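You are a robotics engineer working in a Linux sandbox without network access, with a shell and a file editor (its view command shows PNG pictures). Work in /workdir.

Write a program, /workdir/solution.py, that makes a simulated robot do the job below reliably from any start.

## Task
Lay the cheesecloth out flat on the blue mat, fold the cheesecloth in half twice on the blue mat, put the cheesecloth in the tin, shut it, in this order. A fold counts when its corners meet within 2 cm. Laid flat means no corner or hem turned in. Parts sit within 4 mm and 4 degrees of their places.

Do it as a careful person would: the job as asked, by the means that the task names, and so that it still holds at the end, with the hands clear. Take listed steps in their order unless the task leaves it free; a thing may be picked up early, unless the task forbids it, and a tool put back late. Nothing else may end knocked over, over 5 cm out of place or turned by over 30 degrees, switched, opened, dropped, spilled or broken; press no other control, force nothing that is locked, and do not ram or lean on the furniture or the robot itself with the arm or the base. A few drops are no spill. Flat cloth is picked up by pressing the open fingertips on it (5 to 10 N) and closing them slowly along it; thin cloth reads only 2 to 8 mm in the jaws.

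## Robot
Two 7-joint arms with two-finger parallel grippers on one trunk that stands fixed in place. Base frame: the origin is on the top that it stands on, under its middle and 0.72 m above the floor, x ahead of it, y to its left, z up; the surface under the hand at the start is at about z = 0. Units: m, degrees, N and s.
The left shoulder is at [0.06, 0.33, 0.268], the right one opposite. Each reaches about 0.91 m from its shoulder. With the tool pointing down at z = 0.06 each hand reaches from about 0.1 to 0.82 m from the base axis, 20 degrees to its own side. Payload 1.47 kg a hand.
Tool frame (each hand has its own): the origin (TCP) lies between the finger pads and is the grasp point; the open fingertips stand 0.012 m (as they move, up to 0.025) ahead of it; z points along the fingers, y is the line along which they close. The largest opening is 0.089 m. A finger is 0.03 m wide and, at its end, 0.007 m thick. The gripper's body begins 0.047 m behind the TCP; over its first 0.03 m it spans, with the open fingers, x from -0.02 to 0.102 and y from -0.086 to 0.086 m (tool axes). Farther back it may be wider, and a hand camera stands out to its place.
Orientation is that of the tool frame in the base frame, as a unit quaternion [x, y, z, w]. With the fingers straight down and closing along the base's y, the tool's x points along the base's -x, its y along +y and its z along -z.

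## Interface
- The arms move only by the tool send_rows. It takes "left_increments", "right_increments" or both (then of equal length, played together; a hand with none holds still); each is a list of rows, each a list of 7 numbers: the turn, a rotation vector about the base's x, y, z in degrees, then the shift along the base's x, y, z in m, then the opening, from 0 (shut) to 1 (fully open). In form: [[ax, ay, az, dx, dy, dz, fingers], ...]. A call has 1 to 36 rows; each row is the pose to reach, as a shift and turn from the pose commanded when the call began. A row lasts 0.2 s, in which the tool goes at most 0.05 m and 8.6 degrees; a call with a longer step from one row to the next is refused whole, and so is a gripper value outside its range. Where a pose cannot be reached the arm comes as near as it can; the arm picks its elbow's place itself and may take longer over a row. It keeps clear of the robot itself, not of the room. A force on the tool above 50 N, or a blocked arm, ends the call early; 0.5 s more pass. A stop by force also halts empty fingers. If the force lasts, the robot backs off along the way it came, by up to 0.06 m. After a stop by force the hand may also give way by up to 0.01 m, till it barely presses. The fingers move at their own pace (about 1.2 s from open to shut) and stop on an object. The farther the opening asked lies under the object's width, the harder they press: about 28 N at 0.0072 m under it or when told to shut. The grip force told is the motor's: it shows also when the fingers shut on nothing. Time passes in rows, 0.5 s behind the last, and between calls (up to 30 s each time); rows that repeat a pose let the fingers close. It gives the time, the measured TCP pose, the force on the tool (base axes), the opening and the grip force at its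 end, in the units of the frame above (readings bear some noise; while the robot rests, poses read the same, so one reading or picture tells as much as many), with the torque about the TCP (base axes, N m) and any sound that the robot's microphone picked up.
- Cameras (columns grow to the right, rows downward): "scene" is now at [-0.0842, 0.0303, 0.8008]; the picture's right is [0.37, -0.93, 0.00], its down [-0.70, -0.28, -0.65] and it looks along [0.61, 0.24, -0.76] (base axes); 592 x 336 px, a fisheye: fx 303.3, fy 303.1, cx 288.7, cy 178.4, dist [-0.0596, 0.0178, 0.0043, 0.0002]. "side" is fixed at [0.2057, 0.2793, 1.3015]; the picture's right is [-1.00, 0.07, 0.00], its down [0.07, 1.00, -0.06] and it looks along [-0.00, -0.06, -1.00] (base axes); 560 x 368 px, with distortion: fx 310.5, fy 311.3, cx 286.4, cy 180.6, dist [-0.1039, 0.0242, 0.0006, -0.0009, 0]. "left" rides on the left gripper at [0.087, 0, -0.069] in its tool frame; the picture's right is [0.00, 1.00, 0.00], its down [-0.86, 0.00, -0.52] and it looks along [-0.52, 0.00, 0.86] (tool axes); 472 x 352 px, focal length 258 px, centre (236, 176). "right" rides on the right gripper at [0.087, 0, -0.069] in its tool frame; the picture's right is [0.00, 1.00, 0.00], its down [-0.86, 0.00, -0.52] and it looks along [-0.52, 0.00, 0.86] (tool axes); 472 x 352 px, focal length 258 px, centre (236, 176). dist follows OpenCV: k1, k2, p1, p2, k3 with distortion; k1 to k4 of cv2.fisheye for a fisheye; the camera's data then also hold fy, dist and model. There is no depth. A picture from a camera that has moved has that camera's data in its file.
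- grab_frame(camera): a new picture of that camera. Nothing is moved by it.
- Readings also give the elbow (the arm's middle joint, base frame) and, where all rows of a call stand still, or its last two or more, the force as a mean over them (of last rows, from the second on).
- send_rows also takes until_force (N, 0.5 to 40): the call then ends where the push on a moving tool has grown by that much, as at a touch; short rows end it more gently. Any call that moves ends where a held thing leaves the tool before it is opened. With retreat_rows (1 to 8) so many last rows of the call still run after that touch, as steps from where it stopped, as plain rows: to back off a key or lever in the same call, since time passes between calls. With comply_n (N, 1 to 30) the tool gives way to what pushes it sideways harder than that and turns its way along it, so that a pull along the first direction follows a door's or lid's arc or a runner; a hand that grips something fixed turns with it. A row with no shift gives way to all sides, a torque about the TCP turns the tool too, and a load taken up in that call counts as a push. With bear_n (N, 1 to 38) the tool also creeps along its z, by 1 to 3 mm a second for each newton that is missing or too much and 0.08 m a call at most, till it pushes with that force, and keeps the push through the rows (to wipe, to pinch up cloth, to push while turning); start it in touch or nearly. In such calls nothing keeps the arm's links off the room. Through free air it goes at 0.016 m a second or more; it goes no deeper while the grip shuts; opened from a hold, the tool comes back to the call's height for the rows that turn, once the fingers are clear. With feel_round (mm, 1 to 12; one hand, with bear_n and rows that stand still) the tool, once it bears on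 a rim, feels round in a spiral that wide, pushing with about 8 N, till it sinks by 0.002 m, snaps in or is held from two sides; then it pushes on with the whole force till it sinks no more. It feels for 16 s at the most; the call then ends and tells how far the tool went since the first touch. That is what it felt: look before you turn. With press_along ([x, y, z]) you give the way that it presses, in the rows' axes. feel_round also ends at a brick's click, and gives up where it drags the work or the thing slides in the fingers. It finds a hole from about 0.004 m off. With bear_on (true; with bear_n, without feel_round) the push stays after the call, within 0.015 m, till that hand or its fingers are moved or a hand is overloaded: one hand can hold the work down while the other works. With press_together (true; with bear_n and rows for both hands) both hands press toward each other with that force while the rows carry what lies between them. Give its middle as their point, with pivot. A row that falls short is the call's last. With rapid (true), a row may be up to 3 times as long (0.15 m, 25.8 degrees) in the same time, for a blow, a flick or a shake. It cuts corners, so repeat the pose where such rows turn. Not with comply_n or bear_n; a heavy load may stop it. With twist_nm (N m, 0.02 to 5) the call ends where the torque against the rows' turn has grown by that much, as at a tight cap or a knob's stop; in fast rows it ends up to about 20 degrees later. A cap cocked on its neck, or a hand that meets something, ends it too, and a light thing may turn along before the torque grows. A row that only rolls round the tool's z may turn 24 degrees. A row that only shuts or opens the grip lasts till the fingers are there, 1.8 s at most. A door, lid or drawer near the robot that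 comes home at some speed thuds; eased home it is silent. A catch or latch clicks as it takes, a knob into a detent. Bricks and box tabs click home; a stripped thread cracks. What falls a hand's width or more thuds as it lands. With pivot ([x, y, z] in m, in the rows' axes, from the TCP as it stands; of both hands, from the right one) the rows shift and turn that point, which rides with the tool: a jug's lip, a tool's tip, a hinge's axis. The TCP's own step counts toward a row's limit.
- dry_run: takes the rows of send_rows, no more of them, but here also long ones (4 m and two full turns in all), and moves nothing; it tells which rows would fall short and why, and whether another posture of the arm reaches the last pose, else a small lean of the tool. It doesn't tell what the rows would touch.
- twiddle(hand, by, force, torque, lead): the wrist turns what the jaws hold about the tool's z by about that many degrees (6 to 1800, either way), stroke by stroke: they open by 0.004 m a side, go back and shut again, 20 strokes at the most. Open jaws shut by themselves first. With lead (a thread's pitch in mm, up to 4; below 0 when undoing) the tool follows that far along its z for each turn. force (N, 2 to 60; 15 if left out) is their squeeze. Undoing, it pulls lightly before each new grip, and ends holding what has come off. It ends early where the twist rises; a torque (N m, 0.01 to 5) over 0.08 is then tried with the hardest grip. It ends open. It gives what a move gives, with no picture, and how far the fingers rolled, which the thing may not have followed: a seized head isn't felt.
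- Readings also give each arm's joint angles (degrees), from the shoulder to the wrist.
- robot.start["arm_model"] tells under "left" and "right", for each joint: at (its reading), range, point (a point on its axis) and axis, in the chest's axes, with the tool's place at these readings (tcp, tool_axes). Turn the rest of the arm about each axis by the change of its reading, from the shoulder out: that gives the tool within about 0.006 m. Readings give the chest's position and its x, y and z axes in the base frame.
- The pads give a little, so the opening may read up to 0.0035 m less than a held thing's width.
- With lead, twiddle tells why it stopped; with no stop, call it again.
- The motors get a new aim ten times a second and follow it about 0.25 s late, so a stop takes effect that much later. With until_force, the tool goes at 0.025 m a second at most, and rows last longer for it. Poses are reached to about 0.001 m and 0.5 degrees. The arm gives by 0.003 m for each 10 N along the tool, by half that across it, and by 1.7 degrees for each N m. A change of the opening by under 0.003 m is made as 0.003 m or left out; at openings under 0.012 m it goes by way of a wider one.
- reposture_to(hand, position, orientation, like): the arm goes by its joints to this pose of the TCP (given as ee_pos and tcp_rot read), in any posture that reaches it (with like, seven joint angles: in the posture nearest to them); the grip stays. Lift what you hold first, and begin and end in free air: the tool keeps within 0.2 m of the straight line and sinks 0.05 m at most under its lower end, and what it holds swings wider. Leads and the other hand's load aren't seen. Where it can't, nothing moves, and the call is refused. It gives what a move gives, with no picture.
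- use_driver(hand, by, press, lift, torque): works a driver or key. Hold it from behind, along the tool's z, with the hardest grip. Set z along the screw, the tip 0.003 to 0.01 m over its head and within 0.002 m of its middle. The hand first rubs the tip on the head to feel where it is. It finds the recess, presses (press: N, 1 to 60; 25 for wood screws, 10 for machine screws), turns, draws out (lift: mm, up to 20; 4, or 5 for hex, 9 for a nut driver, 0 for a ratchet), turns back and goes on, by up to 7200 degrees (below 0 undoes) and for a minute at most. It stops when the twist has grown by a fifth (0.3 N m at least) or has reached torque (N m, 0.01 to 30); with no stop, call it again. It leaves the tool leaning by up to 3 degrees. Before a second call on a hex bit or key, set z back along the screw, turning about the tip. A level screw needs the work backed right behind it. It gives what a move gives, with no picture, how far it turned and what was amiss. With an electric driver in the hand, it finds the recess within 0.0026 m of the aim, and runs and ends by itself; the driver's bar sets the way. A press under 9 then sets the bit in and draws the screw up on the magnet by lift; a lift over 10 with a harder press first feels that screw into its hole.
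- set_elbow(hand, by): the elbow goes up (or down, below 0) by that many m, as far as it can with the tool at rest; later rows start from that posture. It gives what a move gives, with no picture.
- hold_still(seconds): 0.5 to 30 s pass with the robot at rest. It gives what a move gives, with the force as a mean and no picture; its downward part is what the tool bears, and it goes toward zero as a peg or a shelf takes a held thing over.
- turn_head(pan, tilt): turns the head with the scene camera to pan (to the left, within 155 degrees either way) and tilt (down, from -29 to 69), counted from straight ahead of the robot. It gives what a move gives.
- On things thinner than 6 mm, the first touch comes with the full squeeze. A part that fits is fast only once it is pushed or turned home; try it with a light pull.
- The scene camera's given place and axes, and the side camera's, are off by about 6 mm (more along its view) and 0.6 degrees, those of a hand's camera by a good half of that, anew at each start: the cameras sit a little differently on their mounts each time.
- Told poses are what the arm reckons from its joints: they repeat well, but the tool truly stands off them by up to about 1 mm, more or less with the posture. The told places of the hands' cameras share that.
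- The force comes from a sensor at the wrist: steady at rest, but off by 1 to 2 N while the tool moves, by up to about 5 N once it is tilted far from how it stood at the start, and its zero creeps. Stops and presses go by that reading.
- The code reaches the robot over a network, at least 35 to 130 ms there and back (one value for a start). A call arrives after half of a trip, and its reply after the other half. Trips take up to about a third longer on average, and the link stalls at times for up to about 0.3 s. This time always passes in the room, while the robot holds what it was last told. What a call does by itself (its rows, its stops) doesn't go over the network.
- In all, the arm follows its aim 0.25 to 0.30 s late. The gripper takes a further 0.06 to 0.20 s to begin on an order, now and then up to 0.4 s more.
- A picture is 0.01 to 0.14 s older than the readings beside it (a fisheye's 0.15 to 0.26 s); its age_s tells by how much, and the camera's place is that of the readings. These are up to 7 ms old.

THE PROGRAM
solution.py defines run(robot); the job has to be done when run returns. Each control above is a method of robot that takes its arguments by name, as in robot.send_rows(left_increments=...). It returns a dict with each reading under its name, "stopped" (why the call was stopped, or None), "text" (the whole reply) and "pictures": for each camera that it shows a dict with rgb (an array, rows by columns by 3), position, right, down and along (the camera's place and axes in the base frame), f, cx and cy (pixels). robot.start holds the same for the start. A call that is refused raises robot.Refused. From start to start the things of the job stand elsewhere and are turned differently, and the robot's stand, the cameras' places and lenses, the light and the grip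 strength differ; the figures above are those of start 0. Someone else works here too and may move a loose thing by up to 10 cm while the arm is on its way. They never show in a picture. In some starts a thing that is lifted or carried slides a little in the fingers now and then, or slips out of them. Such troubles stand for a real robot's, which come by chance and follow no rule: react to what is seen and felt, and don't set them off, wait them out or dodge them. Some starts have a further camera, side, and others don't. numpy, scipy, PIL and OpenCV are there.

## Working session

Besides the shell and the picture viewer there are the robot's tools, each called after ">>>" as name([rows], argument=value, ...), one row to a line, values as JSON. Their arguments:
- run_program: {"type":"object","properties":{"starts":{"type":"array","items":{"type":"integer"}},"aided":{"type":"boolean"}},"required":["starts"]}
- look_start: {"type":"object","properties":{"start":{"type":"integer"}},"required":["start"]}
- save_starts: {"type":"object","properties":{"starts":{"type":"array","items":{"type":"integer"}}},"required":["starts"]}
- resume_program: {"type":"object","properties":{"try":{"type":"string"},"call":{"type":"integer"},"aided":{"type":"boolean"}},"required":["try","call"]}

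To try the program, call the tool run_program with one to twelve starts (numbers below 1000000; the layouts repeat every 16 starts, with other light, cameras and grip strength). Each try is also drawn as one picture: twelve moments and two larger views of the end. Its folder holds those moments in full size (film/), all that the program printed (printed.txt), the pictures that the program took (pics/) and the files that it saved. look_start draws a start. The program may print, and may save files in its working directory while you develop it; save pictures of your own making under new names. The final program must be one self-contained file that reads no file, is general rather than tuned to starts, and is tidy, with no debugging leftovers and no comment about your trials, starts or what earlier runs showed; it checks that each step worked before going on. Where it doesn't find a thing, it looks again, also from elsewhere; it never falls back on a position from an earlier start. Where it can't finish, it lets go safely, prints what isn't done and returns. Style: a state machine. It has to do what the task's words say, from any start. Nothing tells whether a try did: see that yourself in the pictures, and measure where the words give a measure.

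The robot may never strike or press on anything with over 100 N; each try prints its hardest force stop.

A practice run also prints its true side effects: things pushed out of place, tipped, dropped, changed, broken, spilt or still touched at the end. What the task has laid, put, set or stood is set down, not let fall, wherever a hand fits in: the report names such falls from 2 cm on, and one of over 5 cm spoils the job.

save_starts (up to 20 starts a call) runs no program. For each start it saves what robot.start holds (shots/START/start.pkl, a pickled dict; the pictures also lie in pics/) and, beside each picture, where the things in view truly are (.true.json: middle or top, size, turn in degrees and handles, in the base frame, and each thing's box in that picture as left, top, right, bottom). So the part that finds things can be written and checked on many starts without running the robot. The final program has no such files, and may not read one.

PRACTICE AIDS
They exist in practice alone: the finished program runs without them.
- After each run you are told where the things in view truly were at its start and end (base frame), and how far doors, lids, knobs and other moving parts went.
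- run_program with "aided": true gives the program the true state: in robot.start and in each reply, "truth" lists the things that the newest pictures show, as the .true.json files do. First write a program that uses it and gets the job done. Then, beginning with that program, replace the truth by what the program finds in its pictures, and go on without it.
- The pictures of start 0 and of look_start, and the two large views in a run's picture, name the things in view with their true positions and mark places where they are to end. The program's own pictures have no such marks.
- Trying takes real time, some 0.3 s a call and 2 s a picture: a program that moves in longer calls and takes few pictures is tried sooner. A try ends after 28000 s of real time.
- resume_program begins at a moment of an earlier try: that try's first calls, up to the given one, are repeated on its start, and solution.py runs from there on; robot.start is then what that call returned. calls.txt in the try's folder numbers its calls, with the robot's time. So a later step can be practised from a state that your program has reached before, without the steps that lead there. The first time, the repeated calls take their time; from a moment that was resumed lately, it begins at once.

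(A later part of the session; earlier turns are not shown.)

```bash
cd /workdir; sed -n 420,720p src/d_job.py; cat src/z_dev.py src/z_exp.py src/x19.py src/x16.py
```

```text
            raise Setback('the hands do not hold the ends of one hem')

        def at(x, z):
            return fingers.abreast(x, y, z, span, yaws, ahead)

        fingers.carry(at(beyond, drop + 0.035), at(beyond, drop - 0.035), wait=2)
        fingers.carry(at(scene.edge_x - 0.07, 0.11), at(end + 0.08, 0.045), at(end + 0.02, 0.028), speed=0.12)
        fingers.carry({h: pose.moved(0.014 * math.sin(math.radians(length(pose.lean))) * UP)
                       for h, pose in at(end, MAT_TOP + 0.006).items()}, speed=0.05)
        self.stage, self.cloth_at, self.mends = LAID, np.array([end + drop / 2, y]), 0
        fingers.rub({h: unit(-90 * sign) for h, sign in SIDES.items()}, 0.0, PINCH, 3)
        body.withdraw(HANDS)
        return self.assess

    def mend(self):
        """Kneads the place where the laid cloth falls short of a square; that rolls out a corner or a hem that is turned in."""
        cloth, box, (place, lack) = self.cloth, self.cloth.box(), self.cloth.bluntest()
        axes, self.mends = (unit(box.yaw), unit(box.yaw + 90)), self.mends + 1
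        out = direction(sum(axis * np.sign(axis @ lack) for axis in axes if abs(axis @ lack) > 0.45 * length(lack)))
        if length(lack) < 0.015:
            out = axes[1] * np.sign(axes[1] @ unit(-45)) * (1 if self.mends < 4 else -1)
            place = cloth.rim(box.middle, out)
        edge = cloth.rim(place + unit(heading(out) + 90) * np.clip(0.15 * cross(out, cloth.middle - place), -0.016, 0.016), out)
        hand = 'right' if place[1] < box.middle[1] else 'left'
        self.body.park(OTHER[hand])
        self.fingers.knead(hand, edge - 0.075 * out, out, 1, [0.75, 0.15, 0.95])
        return self.assess

    # ---- folding

    def fold_once(self):
        """Lifts the cloth by its middle line, so that both halves hang together, and lays them down one on the other."""
        fingers, scene, ahead = self.fingers, self.scene, unit(0)
        tips = self.square_tips()
        middles = {h: tips[far] + direction(tips[near] - tips[far]) * 0.146 for h, near, far in (('left', 0, 3), ('right', 1, 2))}
        across = direction(middles['left'] - middles['right'])
        along = unit(heading(across) - 90)
        self.body.park('right')
        if not fingers.pinch({h: Spot(self.cloth.rim(middles[h], sign * across) - sign * across * PINCH_IN, along, -90, heading(along))
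                              for h, sign in SIDES.items()}):
            raise Setback('a hem was missed')
        self.stage, y = FOLDED_ONCE, scene.mat_low[1] + 0.175
        x, middle_x = min(scene.mat_high[0], 0.47) + 0.05, max(tips[:, 0].mean(), 0.3)
        yaws = {h: fingers.yaw_for(h, 0, (middle_x, y + 0.14 * sign), (x, y + 0.14 * sign)) for h, sign in SIDES.items()}
        fingers.carry(fingers.abreast(middle_x, y, 0.16, CLOTH_SIDE - 0.05, yaws, ahead), speed=0.12)
        span = fingers.stretch(0.06) - 0.008
        fingers.carry(fingers.abreast(x, y, 0.155, span, yaws, ahead), wait=2)
        fingers.carry(*(fingers.abreast(x - back, y, z, span, yaws, ahead) for back, z in ((0.06, 0.105), (0.16, 0.04), (0.2, 0.015))),
                      speed=0.1)
        fingers.let_go(HANDS)
        self.cloth_at = np.array([x - 0.145, y])
        return self.assess

    def fold_twice(self):
        """Turns the strip's right end over onto its left end, the left hand at its far corner and the right hand at its near one.
        The hands lean apart, which keeps the arms clear of each other."""
        body, fingers, scene, box = self.body, self.fingers, self.scene, self.cloth.box()
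        along = unit(90 + wrap(box.yaw - 90, 180))
        ahead, askew, onward = (unit(heading(along) + turn) for turn in (-90, STRIP_SKEW, -STRIP_SKEW))
        right_end, left_end = self.cloth.rim(box.middle, -along), self.cloth.rim(box.middle, along)
        far, near = self.cloth.by_corner(right_end, -along, ahead, FAR_IN), self.cloth.by_corner(right_end, -along, -ahead, NEAR_IN)
        target = self.cloth.by_corner(left_end, along, ahead, FAR_IN - 0.005)
        body.go('left', body.eased('left', [*(far + 0.2 * along), 0.1], -180))
        down = fingers.scoop({'left': Spot(far, askew, -180, 90), 'right': Spot(near, along, 0, 90)}, 2, STRIP_TAKE, {'right': 14 * ahead})
        fingers.check_layers(down, along, 0.008)
        start, beside = down['left'].tips[:2], ((down['right'].tips - down['left'].tips)[:2] @ ahead + 0.0003 * STRIP_SKEW) * ahead

        def at(place, z, left_pitch, right_pitch, opening=0.0):
            """Both hands, with the left one's right fingertip at the place."""
            poses = {'left': Pose.tips_at([*place, z], down['left'].yaw - 2 * STRIP_SKEW, left_pitch * onward - 4 * ahead),
                     'right': Pose.tips_at([*(place + beside), z + 0.005], down['right'].yaw, right_pitch * along + 13 * ahead)}
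            return {h: pose.moved(pose.rot.apply([0, -SIDES[h] * opening * JAW / 2, 0])) for h, pose in poses.items()}

        self.stage, self.cloth_at, self.loose_end = FOLDED_TWICE, target - 0.075 * along - 0.06 * ahead, target
        landing = target - FLAP * onward
        fingers.carry(at((start + landing) / 2, 0.085, -10, 8), at(landing - 0.05 * along, 0.07, -12, 12), speed=0.1)
        cloth = scene.cloth('left', scene.camera('left'))
        with suppress(Setback):
            seen = cloth.by_corner(target, along, ahead, FAR_IN - 0.005) if cloth else target
            target = seen if length(seen - target) < 0.02 else target
        landing, openings = target - FLAP * onward, np.array([0.12, 0.24, 0.36, 0.45, 0.45])
        fingers.carry(at(landing - 0.01 * along, 0.04, -8, 14), at(landing, 0.014, 0, 15), speed=0.08, wait=1)
        body.play({h: [at(landing, 0.014, 9 * o, 15 + 11 * o, o)[h] for o in openings] for h in HANDS}, dict.fromkeys(HANDS, openings))
        body.move(at(target + 0.012 * onward, 0.012, 4, 22, 0.45), speed=0.04)
        body.move(at(target + 0.006 * onward, 0.06, 0, 22, 0.45))
        body.move({'right': body.pose('right').moved([0, -0.25, 0.04])}, may_lean=True)
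        return self.assess

    # ---- the tin

    def stow(self):
        """Takes the packet by its four loose corners, so that none can shift, and lays it down along the tin's diagonal."""
        body, fingers, scene, box = self.body, self.fingers, self.scene, self.cloth.box()
        self.tin = scene.find_tin(self.tin)
        turn, inset = (90, 0.055) if BY_EDGE else (45, 0.0)
        out = unit(wrap(box.yaw, 90) + turn)
        if BY_EDGE:
            edge = self.cloth.by_corner(self.cloth.rim(box.middle, out), out, unit(heading(out) - 90), inset)
            drop, end, suits, lean = 0.163 - PACKET_TAKE, 0.077 - PACKET_TAKE, -180, 20
            path = ((-0.07, drop + 0.07), (-0.06, drop + 0.01), (-0.025, drop - 0.03), (end - 0.012, 0.04), (end, 0.016))
        else:
            edge = self.cloth.rim(box.corner_toward(out), out)
            drop, end, suits, lean = CLOTH_SIDE / math.sqrt(2) + 0.005 - PACKET_TAKE, 0.095 - PACKET_TAKE, -225, 25
            path = ((-0.095, drop + 0.08), (-0.095, drop + 0.025), (-0.06, drop - 0.025), (end - 0.047, 0.075), (end - 0.012, 0.04), (end, 0.016))
        down = fingers.scoop({'left': Spot(edge, -out, suits, heading(-out))}, 4, PACKET_TAKE)
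        fingers.check_layers(down, -out, 0.02)
        here, self.loose_end = down['left'], None
        fingers.carry({'left': body.eased('left', [*(here.tips[:2] - out * 0.1), 0.245], here.yaw)}, speed=0.1)

        def over_tin(offset, z, lean, aside=0.0):
            way, yaw = unit(self.tin.yaw + turn), here.yaw + wrap(self.tin.yaw + turn - heading(out))
            place = self.tin.middle + way * offset + unit(yaw) * aside + unit(self.tin.yaw) * (0.022 if BY_EDGE else 0.0)
            return {'left': body.eased('left', [*place, z], yaw, lean=-lean * way, spare=0.4)}

        for aside in (0.03, 0.0, 0.06, 0.03):
            fingers.carry(over_tin(-0.05, 0.265, 0, aside), speed=0.12, wait=1)
            last, self.tin = self.tin, scene.follow_tin(scene.camera('left'), self.tin) or self.tin
            if self.tin is not last and length(self.tin.middle - last.middle) < 0.01:
                break
        else:
            raise Setback('the tin is not in sight')
        fingers.carry(over_tin(*path[0], lean), speed=0.12, wait=3)
        fingers.carry(*(over_tin(offset, z, lean) for offset, z in path[1:]), speed=0.08)
        fingers.release(['left'], 0.27, unit(self.tin.yaw + turn))
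        self.stage, diagonal = STOWED, unit(self.tin.yaw + 45)
        pin = self.tin.middle + diagonal * (0.045 if BY_EDGE else end - 0.014)
        if BY_EDGE:
            body.move({'left': body.pose('left').moved(0.02 * UP)})
        fingers.smooth('left', body.eased('left', [*pin, 0.013], here.yaw + wrap(self.tin.yaw + 45 - heading(out)), lean=3 * diagonal, spare=0.4), diagonal)
        return self.check_stowed

    def check_stowed(self):
        scene = self.scene
        self.tin = scene.find_tin(self.tin)
        cloth = scene.cloth_in_tin(scene.camera('left'), self.tin)
        box = cloth and cloth.box()
        if not cloth or cloth.area < 0.9 * box.length * box.width or box.width < CLOTH_SIDE / 2 - 0.02 or cloth.crease() > 0.02:
            self.stage = HEAP
            raise Setback('the packet does not lie folded in the tin')
        self.stage = STOWED
        return self.take_lid

    def fetch_back(self):
        """Brings a cloth that lies badly in or on the tin back to the table."""
        body, fingers, scene = self.body, self.fingers, self.scene
        self.stage = HEAP
        body.park('right')
        tin = self.tin = scene.find_tin(self.tin)
        cloth = scene.cloth_in_tin(scene.camera('left'), tin)
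        if cloth is None:
            raise Setback('the cloth is not in sight')
        place = tin.middle + np.clip(cloth.middle - tin.middle, -0.04, 0.04)
        if not fingers.pinch({'left': Spot(place, unit(tin.yaw + 90), -180, 0)}):
            raise Setback('the cloth was missed')
        self.cloth_at = np.array([scene.edge_x - 0.17, scene.mat_low[1] + 0.05])
        fingers.carry(*({'left': body.eased('left', p, -180)} for p in ([*place, 0.33], [*self.cloth_at, 0.33], [*self.cloth_at, 0.03])))
        fingers.let_go(['left'])
        return self.assess

    def take_lid(self):
        """Feels down to the lid astride its handle and grips that."""
        body, scene = self.body, self.scene
        lid = self.lid = scene.find_lid(self.lid)
        yaw = -155 + wrap(lid.yaw + 155, 180)
        pose = body.eased('left', [*lid.middle, lid.top], yaw, unit(yaw), spare=0.1)
        body.hover({'left': pose}, 0.45, 0.06)
        bars = scene.bars(scene.shelf_view(scene.camera('left'), lid.top + 0.02))
        if not any(abs(cross(bar.middle - lid.middle, unit(lid.yaw))) < 0.006 and length(bar.middle - lid.middle) < 0.02 for bar in bars):
            raise Setback('the lid is not where it was')
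        body.move({'left': pose.moved(0.012 * UP)}, speed=0.1)
        if not body.move({'left': pose.moved(-0.016 * UP)}, speed=0.02, until_force=4):
            raise Setback('the lid was not felt')
        body.move({'left': body.pose('left').moved(0.005 * UP)})
        body.set_grips({'left': 0.0})
        if not 0.006 < body.gap('left') < 0.02:
            body.set_grips({'left': 0.45})
            raise Setback('the handle was missed')
        self.lid_hold = body.pose('left').tips[2] - (lid.top if self.covers(lid) else LID_TOP), pose.lean @ unit(yaw)
        if self.covers(lid):
            raise Setback('the lid has to be put on anew')
        self.lid_place = replace(lid, yaw=yaw)
        return self.shut

    def covers(self, lid):
        return self.lid_place is not None and length(lid.middle - self.tin.middle) < TIN_SIDE - 0.02

    def lid_pose(self, middle, yaw, top):
        """The pose that has the held lid level at that place."""
        above, lean = self.lid_hold
        return Pose.tips_at([*middle, top + above], yaw, unit(yaw) * lean)

    def carry_lid(self, middle, yaw, top):
        """Takes the lid over the tin's rim to a place and lowers it till it touches; tells whether it got as low as it should."""
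        body, here, high = self.body, self.body.pose('left'), LID_SHUT + 0.035
        between = (here.tips[:2] + middle) / 2 + [0, 0.12 * length(here.tips[:2] - middle)]
        body.move({'left': [self.lid_pose(here.tips[:2], here.yaw, high), self.lid_pose(between, (here.yaw + yaw) / 2, high),
                            self.lid_pose(middle, yaw, high), self.lid_pose(middle, yaw, top + 0.024)]}, speed=0.12)
        if body.gap('left') < 0.006:
            raise Setback('the lid has slipped out')
        body.move({'left': self.lid_pose(middle, yaw, top - 0.008)}, speed=0.02, until_force=6)
        return body.pose('left').tips[2] - self.lid_hold[0] < top + 0.005

    def let_lid_go(self):
        self.body.set_grips({'left': 0.45})
        self.lid_hold = None
        self.body.withdraw(['left'])

    def shut(self):
        body, tin = self.body, self.tin
        yaw = (-90 if body.pose('left').yaw > -200 else -270) + tin.yaw
        if not self.carry_lid(tin.middle, yaw, LID_SHUT):
            raise Setback('the lid does not go down over the rim')
        self.lid = replace(self.lid, middle=tin.middle)
        self.let_lid_go()
        return self.check_shut

    def check_shut(self):
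        lid = self.lid = self.scene.find_lid(self.lid)
        if not self.covers(lid):
            return self.check_stowed
        if length(lid.middle - self.tin.middle) > 0.005 or abs(wrap(lid.yaw - self.tin.yaw, 90)) > 3 or lid.top > LID_SHUT + 0.007:
            return self.take_lid
        self.stage = SHUT
        print('The cloth lies folded in the shut tin.')
        return None

    # ---- setbacks

    def free_hands(self):
        """Sets down what the hands hold and lifts them clear."""
        body, fingers = self.body, self.fingers
        holding = [hand for hand in HANDS if fingers.holds(hand)]
        for hand in HANDS:
            if hand not in holding and (body.pose(hand).tips[2] < 0.12 or body.close_together()):
                body.withdraw([hand])
        if self.lid_hold:
            if holding:
                self.carry_lid(self.lid_place.middle, self.lid_place.yaw, LID_TOP)
                self.lid = self.lid_place
            self.let_lid_go()
        elif holding:
            for hand in set(HANDS) - set(holding):
                if body.pose(hand).tips[2] > 0.05:
                    body.park(hand)
            here = {hand: body.pose(hand) for hand in holding}
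            middle = np.mean([pose.tips for pose in here.values()], axis=0)
            low = middle[2] < 0.04 and middle[0] < self.scene.edge_x and middle[1] < self.scene.mat_high[1]
            place = middle[:2] if low else np.array([self.scene.edge_x - 0.16, np.clip(middle[1], -0.1, self.scene.mat_low[1] + 0.15)])
            heights = [0.015] if low else [max(middle[2], 0.2), 0.03]
            body.move({h: [body.eased(h, [*(p.tips[:2] - middle[:2] + place), z], p.yaw, lean=p.lean * body.close_together())
                           for z in heights] for h, p in here.items()},
                      may_lean=True)
            self.cloth_at = place
            fingers.let_go(holding)

    def free_hands_plainly(self):
        """The last resort, which no limit of the arms' postures bars: over the table, down to a touch, open, and up."""
        body = self.body
        for hand in HANDS:
            if self.fingers.holds(hand):
                here = body.pose(hand)
                over = here.moved([min(0, self.scene.edge_x - 0.1 - here.tips[0]), 0, 0])
                body.play(body.route({hand: [over, over.moved((0.015 - here.tips[2]) * UP)]}, 0.1, 38), until_force=6)
                body.set_grips({hand: 0.45})
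        self.lid_hold = None
        body.play(body.route({h: body.pose(h).moved(max(0, 0.15 - body.pose(h).tips[2]) * UP) for h in HANDS}, 0.15, 38))

    def clear(self):
        try:
            self.free_hands()
        except Setback as setback:
            print(f'free_hands: {setback}')
            self.free_hands_plainly()

    def recover(self):
        self.clear()
        if not self.surveyed:
            return self.survey
        return self.assess if self.stage < STOWED else self.check_shut

    def give_up(self):
        print('Not done: ' + ', '.join(STEPS[self.stage:]))
        with suppress(Setback):
            self.clear()
        return None


def run(robot):
    Job(robot).run()


import time, pickle, os, traceback, builtins, re, functools
np.set_printoptions(precision=4, suppress=True, linewidth=200)
T0 = time.time()
def log(*a):
    with open('log.txt', 'a') as F: builtins.print(*a, file=F)
def print(*a):
    log('PRINT', *a); builtins.print(*a)
def start_no(): return int(re.search(r'start(\d+)', os.getcwd()).group(1))
def truth(body, name, key=None):
    for t in body.now.get('truth') or []:
        if t['name'] == name and (key is None or key in t): return t
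STATE = ['']
_call = Body.call
_n = [0]
def call(self, control, **a):
    t = self.now['time']
    r = _call(self, control, **a)
    extra = [l[:200] for l in r['text'].split('\n') if l and not l.startswith(('time', 'left_', 'right_', 'chest', 'head', 'right joints', 'left joints', 'taken', 'hardest', 'stops so'))]
    who = '<'.join(f.name for f in traceback.extract_stack()[-2:-8:-1] if f.name not in ('play', '<module>', 'wrapped', 'run'))
    with open('moves.txt', 'a') as F:
        builtins.print(f"{self.now['time']:.1f} +{self.now['time']-t:.1f} {control} {who}", *[f"| {h[0]} {self.pose(h).tips} {self.pose(h).yaw:.0f} {self.pose(h).lean.round(0)} g{self.gap(h)*1e3:.1f} J{np.array(self.joints(h)).round(0).astype(int).tolist()} F{self.now[h+'_ft_force']}" for h in HANDS if h + '_increments' in a or a.get('hand') == h], *extra, file=F)
    if extra and control != 'dry_run' and 'as much as was asked' not in str(extra): log(f"{self.now['time']:.1f} note", extra)
    if control == 'grab_frame':
        _n[0] += 1
        job = JOB[0]
        extra = dict(mount=job.scene.mount.get(a['camera']), wood=job.scene.wood.get(a['camera']), edge_x=job.scene.edge_x, mat=(job.scene.mat_low, job.scene.mat_high))
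        pickle.dump((r['pictures'][a['camera']], {k: v for k, v in self.now.items() if k not in ('pictures', 'arm_model')}, extra), open(f"p{_n[0]:03d}_{STATE[0]}_{a['camera']}.pkl", 'wb'))
        c = truth(self, 'cheesecloth') or {}
        l, t = truth(self, 'tin lid') or {}, truth(self, 'tin', 'centre') or {}
        if STATE[0] in ('take_lid', 'shut', 'check_shut') or 'lid' in STATE[0]: log(f"{self.now['time']:.1f} pic {_n[0]} {STATE[0]} lid {l.get('centre')} {l.get('yaw')} {l.get('tilt')} tin {t.get('centre')} {t.get('yaw')}")
        elif STATE[0] != 'survey': log(f"{self.now['time']:.1f} pic {_n[0]} {STATE[0]} own {c.get('own_corners')} open {c.get('lies_open')} top {c.get('top_z')}")
    return r
Body.call = call
JOB = [None]
Corner.__repr__ = lambda s: f'C({s.tip} ang {s.angle:.0f} out {heading(s.out):.0f} run {s.runs[0]*1e3:.0f},{s.runs[1]*1e3:.0f} sc {s.score:.2f})'
Box.__repr__ = lambda s: f'B({s.middle} yaw {s.yaw:.1f} {s.length:.4f} x {s.width:.4f} top {s.top:.4f})'
def hook(cls, name, before=None, after=None):
    f = getattr(cls, name)
    @functools.wraps(f)
    def wrapped(self, *a, **k):
        if before: before(self, *a)
        r = f(self, *a, **k)
        if after: after(self, r, *a)
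        return r
    setattr(cls, name, wrapped)
def snap(tag, cam):
    s = STATE[0]; STATE[0] = tag; JOB[0].body.picture(cam); STATE[0] = s
for _name in ('survey assess take_heap draw_out take_trailing_corner halve take_side_corner lay mend fold_once fold_twice stow check_stowed fetch_back take_lid shut check_shut recover give_up').split():
    def _b(self, _name=_name): STATE[0] = _name; log(f"{self.body.now['time']:.1f} == {_name} (stage {self.stage}; call {len(open('moves.txt').readlines()) if os.path.exists('moves.txt') else 0})")
    if hasattr(Job, _name): hook(Job, _name, _b)
def _cloth(self, c, *a):
    if c is None: return log('     no cloth')
    b = c.box(); y = wrap(b.yaw, 90); tips = np.array([c.tip_toward(unit(y + t)) for t in (135, -135, -45, 45)])
    log(f'     {b} fill {c.area/b.length/b.width:.3f} sight {c.in_sight.mean():.2f} sides {np.linalg.norm(tips - np.roll(tips, 1, 0), axis=1).round(3)}')
    if JOB[0].stage == HEAP:
        for x in c.corners[:3]: log('    ', x)
hook(Scene, 'cloth', after=_cloth); hook(Scene, 'cloth_in_tin', after=_cloth)
hook(Scene, 'calibrate', after=lambda s, r, h, *a: log('     calib', h, r, (s.mount[h][:3] * 1e3).round(1), np.degrees(s.mount[h][3:]).round(2), 'wood', round(s.wood[h], 3), 'edge', s.edge_x))
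hook(Scene, 'spot_tin', after=lambda s, r, *a: log('     tin', r)); hook(Scene, 'spot_lid', after=lambda s, r, *a: log('     lid', r))
hook(Fingers, 'stretch', after=lambda s, r, *a: log(f'     span {r:.3f}'))
hook(Fingers, 'pinch', after=lambda s, r, spots: log('     pinch', {h: s.body.gap(h) for h in spots}))
hook(Fingers, 'scoop', after=lambda s, r, *a: [log('     scoop', s.body.gap(h), h, p.tips) for h, p in r.items()])
hook(Body, 'apart', after=lambda s, r, rows: (lambda m: m < 0.05 and log(f'     room {m:.3f}'))(min(l.room_to(r_) for l, r_ in zip(*(rows.get(h, [s.pose(h)] * len(next(iter(rows.values())))) for h in HANDS)))))
hook(Job, '__init__', after=lambda s, r, *a: (JOB.__setitem__(0, s), setup(s)))
_run = run
def run(robot):
    try: _run(robot)
    except Exception: log(traceback.format_exc()); print(traceback.format_exc()[-400:])
    print(STATE, round(time.time() - T0))
exec(open('/workdir/src/z_resume.py').read())
RUN = int(os.environ.get('RUNV') or re.search(r'/(\d+)_start', os.getcwd()).group(1))
def setup(job): pass
def own(tag, pic=False):
    job = JOB[0]
    if pic: snap(tag, 'left')
    c = np.array(truth(job.body, 'cheesecloth')['own_corners']); p = job.body.pose('left').tips
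    D = c[:, None] - c
    log('RES', tag, 'hand', p.round(3), c[0], ((c[1:] - c[0]) * 1e3).round().astype(int).tolist(), '2D %.0f 3D %.0f' % (np.linalg.norm(D[..., :2], axis=2).max() * 1e3, np.linalg.norm(D, axis=2).max() * 1e3), 'g', job.body.gap('left'), job.body.gap('right'), job.body.now['left_ft_force'][2], job.body.now['left_ft_torque'])
exec(open('/workdir/src/z_exp.py').read())
N = start_no()
BY_EDGE = bool(N % 2)
STRIP_TAKE, STRIP_SKEW, FAR_IN, NEAR_IN = ((0.052, 0, 0.017, 0.012), (0.052, 12, 0.014, 0.02), (0.04, 12, 0.014, 0.02))[N % 3]
def setup(job):
    log('RES', 'edge', BY_EDGE, STRIP_TAKE, STRIP_SKEW, FAR_IN, NEAR_IN)
    rec = job.recover
    def recover():
        return None if time.time() - T0 > 1200 else rec()
    job.recover = recover
    if N % 4: job.take_lid = lambda: None
def late(): return STATE[0] in ('fold_twice', 'stow')
hook(Job, 'fold_twice', before=lambda s: own('strip'), after=lambda s, r: own('folded'))
hook(Fingers, 'rub', after=lambda s, r, ways, a, b, *_: (late() or STATE[0] == 'mend') and own('rub ' + ''.join(h[0] for h in ways)))
hook(Fingers, 'carry', after=lambda s, r, *a: late() and own('carry'))
hook(Fingers, 'release', after=lambda s, r, *a: STATE[0] in ('fold_once', 'fold_twice', 'stow') and own('freed'))
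hook(Job, 'check_stowed', before=lambda s: own('stowed'))
hook(Cloth, 'crease', after=lambda s, r: log(f'     crease {r:.3f} blunt {length(s.bluntest()[1]):.3f}'))
exec(open('/workdir/src/z_exp.py').read())
def shot(tag):
    b = JOB[0].body; r = b.robot.grab_frame(camera='scene'); cv2.imwrite(f's_{tag}.png', r['pictures']['scene']['rgb'][..., ::-1])
def fold_x(self, V):
    body, fingers, scene, box = self.body, self.fingers, self.scene, self.cloth.box()
    along = unit(90 + wrap(box.yaw - 90, 180))
    ahead, askew = unit(heading(along) - 90), unit(heading(along) + STRIP_SKEW)
    right_end, left_end = self.cloth.rim(box.middle, -along), self.cloth.rim(box.middle, along)
    far, near = (self.cloth.by_corner(right_end, -along, side, 0.012) for side in (ahead, -ahead))
    target = self.cloth.by_corner(left_end, along, ahead, 0.009)
    body.go('left', body.eased('left', [*(far + 0.2 * along), 0.1], -180))
    down = fingers.scoop({'left': Spot(far, askew, -180, 90), 'right': Spot(near, along, 0, 90)}, 2, STRIP_TAKE, {'right': 14 * ahead}); own('scooped')
    start, beside = down['left'].tips[:2], ((down['right'].tips - down['left'].tips)[:2] @ ahead + 0.006) * ahead
    onward = unit(heading(along) - STRIP_SKEW)
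    def at(place, z, left_pitch, right_pitch, opening=0.0):
        poses = {'left': Pose.tips_at([*place, z], down['left'].yaw - 2 * STRIP_SKEW, left_pitch * onward - 4 * ahead),
                 'right': Pose.tips_at([*(place + beside), z + 0.005], down['right'].yaw, right_pitch * along + 13 * ahead)}
        return {h: pose.moved(pose.rot.apply([0, -SIDES[h] * opening * JAW / 2, 0])) for h, pose in poses.items()}
    self.stage, self.cloth_at = FOLDED_TWICE, target - 0.075 * along - 0.06 * ahead
    landing = target - (STRIP_TAKE + 0.001) * onward; openings = np.array([0.15, 0.3, 0.45, 0.45])
    P = -45 if V == 'A' else 0
    fingers.carry({h: p.moved([*(0.005 * along), 0.02]) for h, p in down.items()}, {h: p.moved([*(0.04 * along), 0.055]) for h, p in down.items()}, speed=0.1)
    fingers.carry(at((start + landing) / 2, 0.085, P / 2 - 10, 8), at(landing - 0.05 * along, 0.07, P - 12, 12), speed=0.1)
    fingers.carry(at(landing - 0.01 * along, 0.04, P - 8, 14), at(landing, 0.016 if P else 0.014, P, 15), speed=0.08, wait=1); own('land')
    body.play({h: [at(landing, 0.016 if P else 0.014, P + 9 * o, 15 + 11 * o, o)[h] for o in openings] for h in HANDS}, dict.fromkeys(HANDS, openings)); own('open')
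    body.move({'right': [at(p, 0.011, 4, 22, 0.45)['right'] for p in (landing, landing + (STRIP_TAKE + 0.006) * along)]}, speed=0.04)
    if P: body.move({'left': body.pose('left').moved([*(0.03 * onward), 0.01])})
    body.move({h: body.pose(h).moved(0.05 * UP) for h in HANDS})
    body.move({'right': body.pose('right').moved([0, -0.25, 0.04])}, may_lean=True); own('up')
    yaw = down['left'].yaw - 2 * STRIP_SKEW
    def knead(back, out, shut, out2):
        pose = Pose.tips_at([*(target - back * onward), 0.012], yaw)
        body.move({'left': pose.moved(0.04 * UP)}, grips={'left': 0.0}, wait=2); body.move({'left': pose}, speed=0.05)
        fingers.rub({'left': -onward}, 0.0, out, 7); own('stroked')
        if shut is not None:
            fingers.rub({'left': -onward}, out, shut, 7); own('humped')
            fingers.rub({'left': -onward}, shut, out2, 5); own('restroked')
        body.move({'left': body.pose('left').moved(0.04 * UP)}); own('kneaded')
    if V == 'A': knead(0.06, 0.5, None, 0)
    if V == 'W': knead(0.06, 0.5, 0.0, 0.55)
    if V == 'X': knead(0.075, 0.6, 0.0, 0.66)
def stow_c(self, out0, take):
    body, fingers, scene, box = self.body, self.fingers, self.scene, self.cloth.box()
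    self.tin = Box(np.array(truth(body, 'blue mat')['top'][:2]) + [0.077, 0.34], 0, TIN_SIDE, TIN_SIDE)
    out, drop = unit(wrap(box.yaw, 90) + out0), CLOTH_SIDE / math.sqrt(2) + 0.005 - take
    down = fingers.scoop({'left': Spot(self.cloth.rim(box.corner_toward(out), out), -out, -180, heading(-out))}, 4, take); own('scooped')
    here = down['left']
    fingers.carry({'left': body.eased('left', [*(here.tips[:2] - out * 0.1), drop + 0.08], here.yaw)}, speed=0.1); own('lifted'); shot('lifted')
    def over_tin(offset, z, lean):
        diagonal, yaw = unit(self.tin.yaw + out0), here.yaw + wrap(self.tin.yaw + out0 - heading(out))
        return {'left': body.eased('left', [*(self.tin.middle + diagonal * offset), z], yaw, lean=-lean * diagonal, spare=0.4)}
    end, diagonal = 0.1 - take, unit(self.tin.yaw + out0)
    fingers.carry(over_tin(-0.095, drop + 0.08, 15), speed=0.12, wait=3); own('over')
    fingers.carry(*(over_tin(offset, z, 15) for offset, z in ((-0.095, drop + 0.025), (-0.06, drop - 0.025))), speed=0.08); own('touch')
    fingers.carry(*(over_tin(offset, z, 15) for offset, z in ((end - 0.047, 0.075), (end - 0.012, 0.04), (end, 0.016))), speed=0.08); own('land')
    fingers.unscoop(['left'], diagonal, 0.3); body.withdraw(['left']); own('freed')
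    scene.look('left', self.tin.middle, 0.3); own('end')
def _run(robot):
    job = self = resumed(robot, '037'); job.stage = FOLDED_ONCE; STATE[0] = 'x'
    job.body.call('turn_head', pan=25, tilt=55)
    V = 'WAX'[RUN % 3]; log('RES', V)
    try:
        job.cloth = job.find_cloth(); own('strip')
        fold_x(job, V)
        STATE[0] = 'assess'; job.cloth = job.find_cloth(); own('packet'); STATE[0] = 'x'
        stow_c(job, -135, 0.04)
    finally:
        os.system('sh /workdir/dev/res.sh . | cut -c1-130 >> printed.txt')
```

```bash
cd /workdir; cat src/c_see.py
```

```text
# ---------------------------------------------------------------- seeing

CLOTH_BLUE, METAL_BLUE = 0.2, 0.36          # how much bluer than the wood they are


def project(camera, points):
    """Where points of the base frame fall in the picture of a hand's camera."""
    offset = np.asarray(points, float) - camera['position']
    depth = np.maximum(offset @ camera['along'], 1e-6)
    return np.stack([camera['cx'] - 0.5 + camera['f'] * (offset @ camera['right']) / depth,
                     camera['cy'] - 0.5 + camera['f'] * (offset @ camera['down']) / depth], -1)


def on_level(camera, pixels, level):
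    """Where the rays through pixels meet a level."""
    rays = np.c_[(pixels + 0.5 - [camera['cx'], camera['cy']]) / camera['f'], np.ones(len(pixels))] \
        @ np.array([camera['right'], camera['down'], camera['along']])
    eye = np.asarray(camera['position'])
    return eye[:2] + rays[:, :2] * ((level - eye[2]) / rays[:, 2])[:, None]


def remounted(camera, error):
    """The camera's data, corrected by a shift and a turn in its own axes."""
    axes = np.array([camera['right'], camera['down'], camera['along']]).T
    right, down, along = (axes @ Rotation.from_rotvec(error[3:]).as_matrix()).T
    return {**camera, 'position': camera['position'] + axes @ error[:3], 'right': right, 'down': down, 'along': along}


def blueness(rgb):
    """A measure of hue that shade does not change: least on wood, more on cloth and metal, most on the mat."""
    logs = np.log(cv2.GaussianBlur(rgb.astype(np.float32), (0, 0), 0.7) + 4)
    return logs[..., 2] - 0.5 * (logs[..., 0] + logs[..., 1])


def disc(radius):
    return cv2.getStructuringElement(cv2.MORPH_ELLIPSE, (2 * radius + 1, 2 * radius + 1))


def opened(mask, radius):
    return cv2.morphologyEx(mask.astype(np.uint8), cv2.MORPH_OPEN, disc(radius)) > 0


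def grown(mask, radius):
    return cv2.dilate(mask.astype(np.uint8), disc(radius)) > 0


def largest(mask):
    labels, count = ndimage.label(mask)
    return labels == 1 + np.bincount(labels.ravel())[1:].argmax() if count else mask


def unhidden(camera):
    """The pixels that show neither the hand's own fingers nor the feet of the arms and the head."""
    value = camera['rgb'].max(2)
    free = np.zeros(value.shape, np.uint8)
    free[2:-2, 2:-2] = 1
    dark = value < 0.42 * np.percentile(value, 75)
    dark[:205] = False
    labels, _ = ndimage.label(opened(dark, 2))
    free[grown(np.isin(labels, np.setdiff1d(labels[-12:], [0])), 4)] = 0
    ring = np.array([unit(a) for a in range(0, 360, 20)])
    posts = [(SHOULDER[h], radius, top) for h in HANDS for radius, top in ((0.066, 0.012), (0.05, 0.2))]
    for middle, radius, top in posts + [(np.array([-0.01, 0.0]), 0.075, 0.12)]:
        points = np.array([[*(middle + radius * d), z] for d in ring for z in (0, top)])
        points = points[(points - camera['position']) @ camera['along'] > 0.02]
        if len(points) > 2:
            cv2.fillConvexPoly(free, cv2.convexHull(project(camera, points).round().astype(np.int32)), 0)
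    return free


class TopView:
    """A picture redrawn as from straight above on one level, in cells of 1 mm: rows run along x, columns along y.
    Its blueness is counted from that of the wood."""
    CELL = 0.001

    def __init__(self, camera, wood, level, low, high, edge_x=np.inf):
        self.origin = np.array(low, float)
        self.x, self.y = np.meshgrid(*(np.arange(a, b, self.CELL) for a, b in zip(low, high)), indexing='ij')
        self.pixels = project(camera, np.stack([self.x, self.y, np.full_like(self.x, level)], -1)).astype(np.float32)
        eye = camera['position']
        on_table = eye[0] + (self.x - eye[0]) * eye[2] / (eye[2] - level) < edge_x
        self.seen = (self.warp(unhidden(camera).astype(np.float32)) > 0.99) & on_table
        blue = blueness(camera['rgb']) - wood
        glaring_cloth = (camera['rgb'][..., 0] > 244) & (blue < min(METAL_BLUE, -wood) - 0.03)
        self.blue = self.warp(np.where(glaring_cloth, np.minimum(blue, CLOTH_BLUE), blue))
        self.light = self.warp(np.log(cv2.GaussianBlur(camera['rgb'].astype(np.float32).mean(2), (0, 0), 0.8) + 4))

    def offsets(self, place, yaw):
        """How far each cell lies from a place, along a heading and to the left of it."""
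        return [(self.x - place[0]) * way[0] + (self.y - place[1]) * way[1] for way in (unit(yaw), unit(yaw + 90))]

    def warp(self, image):
        return cv2.remap(image, self.pixels[..., 0], self.pixels[..., 1], cv2.INTER_LINEAR)

    def place(self, cells):
        return self.origin + np.asarray(cells, float)[..., ::-1] * self.CELL

    def cell(self, places):
        return ((np.asarray(places) - self.origin) / self.CELL)[..., ::-1]

    def sample(self, image, places):
        cells = self.cell(places)
        return ndimage.map_coordinates(image.astype(np.float32), [cells[..., 1], cells[..., 0]], order=1)

    def outline(self, mask):
        """The edge of a mask as points 1 mm apart, anticlockwise."""
        contours = cv2.findContours(mask.astype(np.uint8), cv2.RETR_EXTERNAL, cv2.CHAIN_APPROX_NONE)[0]
        points = ndimage.gaussian_filter1d(self.place(max(contours, key=len)[:, 0]), 1.2, axis=0, mode='wrap')
        if cross(points, np.roll(points, -1, 0)).sum() < 0:
            points = points[::-1]
        points = np.vstack([points, points[:1]])
        along = np.r_[0, np.cumsum(np.linalg.norm(np.diff(points, axis=0), axis=1))]
        steps = np.arange(0, along[-1], self.CELL)
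        return np.stack([np.interp(steps, along, points[:, k]) for k in (0, 1)], 1)


@dataclass
class Box:
    """A rectangle seen from above; its length runs along its yaw."""
    middle: np.ndarray
    yaw: float
    length: float
    width: float
    top: float = 0.0

    def corner_toward(self, way):
        axes = unit(self.yaw) * self.length / 2, unit(self.yaw + 90) * self.width / 2
        return self.middle + sum(axis * np.sign(axis @ way) for axis in axes)


def blobs(view, mask):
    """The smallest box round each part of a mask."""
    for contour in cv2.findContours(mask.astype(np.uint8), cv2.RETR_EXTERNAL, cv2.CHAIN_APPROX_SIMPLE)[0]:
        a, b, c, _ = view.place(cv2.boxPoints(cv2.minAreaRect(contour)))
        short, long = sorted((b - a, c - b), key=length)
        yield Box((a + c) / 2, heading(long), length(long), length(short))


def fit_line(points):
    middle = points.mean(0)
    way = np.linalg.svd(points - middle, full_matrices=False)[2][0]
    return middle, way if way @ (points[-1] - points[0]) > 0 else -way


def meet(a, b):
    return a[0] + a[1] * cross(b[0] - a[0], b[1]) / cross(a[1], b[1])


@dataclass
class Corner:
    """A corner of the cloth's outline. Its hems run from the tip; the second lies anticlockwise of the first."""
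    tip: np.ndarray
    hems: tuple
    runs: tuple = (0.0, 0.0)        # how far each hem stays straight
    score: float = 0.0              # near 1 for a true corner that lies flat, less for the end of a fold

    @property
    def angle(self):
        return math.degrees(math.atan2(cross(*self.hems), self.hems[0] @ self.hems[1]))

    @property
    def out(self):
        return -direction(self.hems[0] + self.hems[1])


def straight_run(points):
    """How many of the points lie on a line from the first on."""
    count = 10
    while count < len(points):
        middle, way = fit_line(points[:count + 2])
        if np.abs(cross(points[:count + 2] - middle, way)).max() > 0.0012 + 0.00002 * count:
            break
        count += 2 + count // 20
    return count


class Cloth:
    """The cloth in one view: its outline and the corners of that."""

    def __init__(self, view, mask):
        self.view, self.mask, self.edge = view, mask, view.outline(mask)
        self.area = mask.sum() * view.CELL ** 2
        self.middle = np.array([view.x[mask].mean(), view.y[mask].mean()])
        self.in_sight = view.sample(ndimage.distance_transform_edt(view.seen) * view.CELL, self.edge) > 0.005
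        self.corners = sorted(self.find_corners(), key=lambda corner: -corner.score)

    @classmethod
    def find(cls, view, bluest=0.45):
        """The largest patch of the cloth's hue; bluest is where it ends against a bluer ground."""
        core = largest(opened((view.blue > 0.13) & (view.blue < 0.255) & view.seen, 4))
        if core.sum() < 2500:
            return None
        labels, _ = ndimage.label(opened((view.blue > 0.10) & (view.blue < bluest) & view.seen, 2) & grown(core, 12))
        return cls(view, ndimage.binary_fill_holes(labels == np.bincount(labels[core]).argmax()))

    def box(self):
        return max(blobs(self.view, self.mask), key=lambda box: box.length)

    def crease(self):
        """The length of the longest dark line well inside the outline: the edge of a layer that lies awry."""
        light = self.view.light
        dip = cv2.medianBlur(((light - 3) * 80).clip(0, 255).astype(np.uint8), 21) / 80 + 3 - light
        inner = ndimage.distance_transform_edt(self.mask & self.view.seen) * self.view.CELL > 0.024
        return max((line.length for line in blobs(self.view, grown((dip > 0.07) & inner, 1))), default=0.0)

    def bluntest(self):
        """The corner of the box that the outline stays farthest from: the outline's nearest point, and the step from that to the corner."""
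        box = self.box()
        corners = [box.corner_toward(unit(box.yaw + turn)) for turn in range(45, 360, 90)]
        nearest = [self.edge[np.linalg.norm(self.edge - corner, axis=1).argmin()] for corner in corners]
        return max(((point, corner - point) for point, corner in zip(nearest, corners)), key=lambda pair: length(pair[1]))

    def rim(self, place, out):
        """Where the outline ends, going out along the line through a place."""
        ahead = self.edge[np.abs(cross(self.edge - place, out)) < 0.015]
        if not len(ahead):
            raise Setback('the cloth is not where it was')
        return place + out * ((ahead - place) @ out).max()

    def by_corner(self, place, end, side, inset):
        """On the end of the cloth that is at a place, the point that far in from one side."""
        return self.rim(self.rim(place - 0.03 * end, side) - inset * side, end)

    def tip_toward(self, way):
        return self.edge[np.argmax(self.edge @ way)]

    def find_corners(self):
        edge, count = self.edge, len(self.edge)
        before, after = edge - np.roll(edge, 9, 0), np.roll(edge, -9, 0) - edge
        bend = np.degrees(np.arctan2(cross(before, after), (before * after).sum(1)))
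        for i in np.flatnonzero((bend > 38) & (bend == ndimage.maximum_filter1d(bend, 19, mode='wrap')) & self.in_sight):
            sides = [edge[(i + sign * np.arange(4, min(420, count // 2))) % count] for sign in (1, -1)]
            runs = [straight_run(side) for side in sides]
            lines = [fit_line(side[:min(run, 36)]) for side, run in zip(sides, runs)]
            corner = Corner(edge[i], (lines[0][1], lines[1][1]), tuple((run + 4) * 0.001 for run in runs))
            if 25 < corner.angle < 140:
                corner.tip = meet(*lines)
                blunt = np.linalg.norm(edge - corner.tip, axis=1).min()
                corner.score = min(1, min(corner.runs) / 0.035) \
                    * math.exp(-((corner.angle - 90) / 18) ** 2 - (max(0, blunt - 0.0025) / 0.002) ** 2)
                yield corner

    def corner_toward(self, way, reach=0.025):
        """The best corner at the cloth's far end in a direction; where there is none, one made up at that end."""
        end = self.tip_toward(way)
        there = [c for c in self.corners if (end - c.tip) @ way < reach and c.score > 0.08]
        return there[0] if there else Corner(end, (unit(heading(way) + 135), unit(heading(way) - 135)))


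def mat_rim(camera):
    """The pixels, to a fraction, at which the mat borders on the table, and the blueness of that wood."""
    blue, free = blueness(camera['rgb']), unhidden(camera) > 0
    core = largest(opened((blue > 0.28) & free, 2))
    around = grown(core, 10) & ~grown(core, 6) & free
    if core.sum() < 4000 or not around.any():
        return np.zeros((0, 2)), 0.0
    wood = float(np.median(blue[around & (blue < np.percentile(blue[around], 15) + 0.09)]))
    mat = ndimage.binary_fill_holes((blue > (wood + np.median(blue[core])) / 2) & grown(core, 3))
    bare = (np.abs(blue - wood) < 0.1) & free
    rim = mat & grown(~mat, 1) & ~grown(opened(~(bare | grown(mat, 4)), 1) | ~free, 6)
    contrast = cv2.GaussianBlur(camera['rgb'][..., 2].astype(np.float32) - camera['rgb'][..., 0], (0, 0), 1.0)
    sides = [cv2.blur(contrast * m, (17, 17))[rim] / cv2.blur(m.astype(np.float32), (17, 17))[rim].clip(1e-3)
             for m in (~grown(~mat, 3), bare & ~grown(mat, 3))]
    slope = np.stack(np.gradient(contrast)[::-1], -1)[rim]
    steps = ((sides[0] + sides[1]) / 2 - contrast[rim]) / (slope ** 2).sum(1).clip(1.0)
    return np.argwhere(rim)[:, ::-1] + slope * steps[:, None], wood


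def fit_mat(sightings, low, high):
    """From the mat's rim as one camera saw it from several sides: the mat's extent and the error of that camera's mount."""
    def misses(x):
        found = [x[4:] / MOUNT_PLAY]
        for camera, pixels in sightings:
            true = remounted(camera, x[4:])
            gaps = []
            for side in range(4):
                facing = (true['position'][side % 2] - x[side]) * (1 if side > 1 else -1) > 0
                gaps.append(on_level(true, pixels[::3], 0.0 if facing else MAT_TOP)[:, side % 2] - x[side])
            found.append(np.take_along_axis(np.array(gaps), np.abs(gaps).argmin(0)[None], 0)[0] / 0.002)
        return np.concatenate(found)

    x = optimize.least_squares(misses, np.r_[low, high, np.zeros(6)], loss='cauchy', f_scale=2, x_scale=0.003).x
    return x[:2], x[2:4], x[4:]


def fit_metal(view, guess):
    """Fits a square to the outline of a metal thing against the wood or the mat; None unless most of its sides show."""
    square = guess
    for reach in (0.02, 0.007):
        offsets, points, sides = np.arange(reach, -reach, -0.0005), [], []
        for side in range(4):
            out, along = unit(square.yaw + 90 * side), unit(square.yaw + 90 * side + 90)
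            for share in np.linspace(-0.42, 0.42, 25):
                line = square.middle + along * square.length * share + out * (square.length / 2 + offsets[:, None])
                blue, seen = view.sample(view.blue, line), view.sample(view.seen, line) > 0.99
                metal, ground = (blue > 0.15) & (blue < 0.75), (blue < 0.08) | (blue > 0.9)
                steps = np.flatnonzero(ground[:-12] & ~metal[6:-6] & metal[7:-5] & metal[12:]) + 6
                steps = [i for i in steps if seen[i - 6:i + 6].all()]
                if steps:
                    points.append(line[min(steps, key=lambda i: abs(offsets[i]))])
                    sides.append(side)
        if (np.bincount(sides, minlength=4) >= 6).sum() < 3:
            return None
        points, sides = np.array(points), np.array(sides)

        def misses(x):
            angles = np.radians(x[2] + 90 * sides)
            return ((points - x[:2]) * np.c_[np.cos(angles), np.sin(angles)]).sum(1) - x[3] / 2

        fit = optimize.least_squares(misses, [*square.middle, square.yaw, square.length], loss='cauchy', f_scale=0.001,
                                     x_scale=[1, 1, 500, 1])
        square = Box(fit.x[:2], fit.x[2], fit.x[3], fit.x[3])
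    return square if (np.abs(fit.fun) < 0.002).sum() > 40 else None


class Scene:
    """Finds the things of the job with the hands' cameras."""

    def __init__(self, body):
        self.body = body
        self.mount = {hand: np.zeros(6) for hand in HANDS}
        self.wood = {}
        self.mat_low = self.mat_high = self.edge_x = None

    def camera(self, hand):
        return remounted(self.body.picture(hand), self.mount[hand])

    def look(self, hand, point, height, yaws=None):
        self.body.go(hand, self.body.view_pose(hand, np.asarray(point, float), height, yaws))
        return self.camera(hand)

    def find_mat(self):
        for point in ((0.32, 0.15), (0.35, 0.28), (0.35, -0.05), (0.22, 0.12)):
            camera = self.look('right', point, 0.45, [-180, -135])
            rim, wood = mat_rim(camera)
            if len(rim) > 100:
                low, high = np.percentile(on_level(camera, rim, MAT_TOP), [1, 99], axis=0)
                if (high - low).min() > CLOTH_SIDE:
                    self.mat_low, self.mat_high = low, high
                    return camera, rim, wood
        raise Setback('the mat is not in sight')

    def calibrate(self, hand, first=None):
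        """Looks at the mat from several sides, which tells how the camera truly sits on its hand."""
        self.mount[hand] = np.zeros(6)
        if first is None:
            camera = self.look(hand, (self.mat_low + self.mat_high) / 2 + [0.06, 0], 0.42, [-180])
            first = camera, *mat_rim(camera)
        sightings, self.wood[hand] = [first[:2]], first[2]
        corner = np.array([self.mat_high[0], self.mat_low[1]])
        for offset, yaw in (((-0.04, 0.03), -100), ((-0.02, 0.11), -180), ((-0.04, 0.03), -260)):
            camera = self.look(hand, corner + offset, 0.21, [yaw])
            sightings.append((camera, mat_rim(camera)[0]))
        if min(len(rim) for _, rim in sightings) < 60:
            raise Setback('the rim of the mat is not in sight')
        low, high, error = fit_mat(sightings, self.mat_low, self.mat_high)
        if np.abs(error / MOUNT_PLAY).max() > 5:
            raise Setback('the pictures of the mat do not agree')
        self.mount[hand], self.mat_low, self.mat_high = error, low, high

    def find_table_edge(self, camera):
        view = TopView(camera, self.wood['right'], 0.0, [self.mat_high[0] + 0.008, self.mat_low[1]], self.mat_high + [0.1, 0])
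        wooden = ((np.abs(view.blue) < 0.1) & view.seen).sum(1) > 0.5 * view.seen.sum(1)
        first = np.argmax(wooden)
        self.edge_x = view.x[first + np.argmin(np.r_[wooden[first:-1], False]), 0]

    def view(self, hand, camera, level, low, high):
        return TopView(camera, self.wood[hand], level, low, high, self.edge_x - 0.002)

    def cloth(self, hand, camera, level=MAT_TOP + 0.001):
        """The cloth, if it shows on the mat or to the right of it."""
        return Cloth.find(self.view(hand, camera, level, (0.0, self.mat_low[1] - 0.42), (self.edge_x, self.mat_high[1] + 0.03)))

    def cloth_in_tin(self, camera, tin):
        view = self.view('left', camera, 0.012, tin.middle - 0.16, tin.middle + 0.16)
        view.seen &= np.abs(view.offsets(tin.middle, tin.yaw)).max(0) < TIN_SIDE / 2 - 0.014
        return Cloth.find(view, 0.26)

    def cloth_beyond(self, camera, place, out):
        """Whether cloth lies on the mat from a place outward."""
        view = self.view('left', camera, MAT_TOP + 0.001, place - 0.07, place + 0.07)
        along, across = view.offsets(place, heading(out))
        cloth = opened((view.blue > 0.1) & (view.blue < 0.3) & view.seen, 3)
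        return (cloth & (along > -0.015) & (along < 0.04) & (np.abs(across) < 0.03)).sum() > 300

    def shelf_view(self, camera, level):
        """The table to the left of the mat."""
        return self.view('left', camera, level, (-0.25, self.mat_high[1] - 0.2), (self.edge_x, self.mat_high[1] + 0.55))

    def search(self, name, points, spot):
        """Looks over the points in turn till spot finds a thing, then measures it from straight above."""
        for point in points:
            for _ in range(3):
                try:
                    camera = self.look('left', point, 0.38, [-90, -135, -180, -45, -225])
                except Setback:
                    break
                rough, exact = spot(camera)
                if rough is None:
                    break
                if exact is not None and length(exact.middle - point) < 0.04:
                    return exact
                point = (exact or rough).middle
        raise Setback(f'the {name} is not in sight')

    def spot_tin(self, camera):
        view = self.shelf_view(camera, TIN_RIM)
        metal = ndimage.binary_fill_holes((view.blue > 0.15) & view.seen)
        bars = [bar.middle for bar in self.bars(view)]
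        boxes = [box for box in blobs(view, opened(metal & ~grown(view.blue > 0.55, 3), 6))
                 if 0.1 < box.width and box.length < 0.26 and all(length(bar - box.middle) > 0.1 for bar in bars)]
        if not boxes:
            return None, None
        rough = max(boxes, key=lambda box: box.width)
        return rough, self.measure_tin(view, rough)

    @staticmethod
    def measure_tin(view, rough):
        tin = fit_metal(view, Box(rough.middle, wrap(rough.yaw, 90), TIN_SIDE, TIN_SIDE))
        return tin if tin and abs(tin.length - TIN_SIDE) < 0.007 else None

    def follow_tin(self, camera, last):
        """The tin in a picture that shows it in part, sought from its last place outward."""
        view, steps = self.shelf_view(camera, TIN_RIM), np.arange(-4, 5) * 0.025
        for shift in sorted((np.array([x, y]) for x in steps for y in steps), key=length):
            tin = self.measure_tin(view, replace(last, middle=last.middle + shift))
            if tin:
                return tin
        return None

    @staticmethod
    def bars(view):
        """Blue patches as small as the lid's handle."""
        return [box for box in blobs(view, opened((view.blue > 0.6) & view.seen, 2))
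                if 0.06 < box.length < 0.11 and 0.008 < box.width < 0.04]

    def spot_lid(self, camera):
        """The lid, with its yaw along its handle; its height follows from how large it looks."""
        bars = self.bars(self.shelf_view(camera, LID_TOP + 0.012))
        if not bars:
            return None, None
        for level in (LID_TOP, LID_SHUT):
            bar = (self.bars(self.shelf_view(camera, level + 0.012)) or bars)[0]
            lid = fit_metal(self.shelf_view(camera, level), Box(bar.middle, bar.yaw, LID_SIDE, LID_SIDE))
            if lid:
                eye, scale = camera['position'], (LID_SIDE + 0.001) / lid.length
                top = eye[2] + (level - eye[2]) * scale
                if abs(top - level) < 0.02:
                    return bar, Box(eye[:2] + (lid.middle - eye[:2]) * scale, lid.yaw, LID_SIDE, LID_SIDE, top)
        return bars[0], None

    def beside_mat(self, *offsets):
        return [np.array([self.mat_high[0], self.mat_high[1]]) + offset for offset in offsets]

    def find_tin(self, last=None):
        points = self.beside_mat((-0.12, 0.15), (-0.15, 0.3), (-0.3, 0.22))
        return self.search('tin', ([last.middle] if last else []) + points, self.spot_tin)

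    def find_lid(self, last=None):
        points = self.beside_mat((-0.42, 0.22), (-0.3, 0.32), (-0.12, 0.15), (-0.1, 0.32), (-0.15, -0.05))
        return self.search('lid', ([last.middle] if last else []) + points, self.spot_lid)
```

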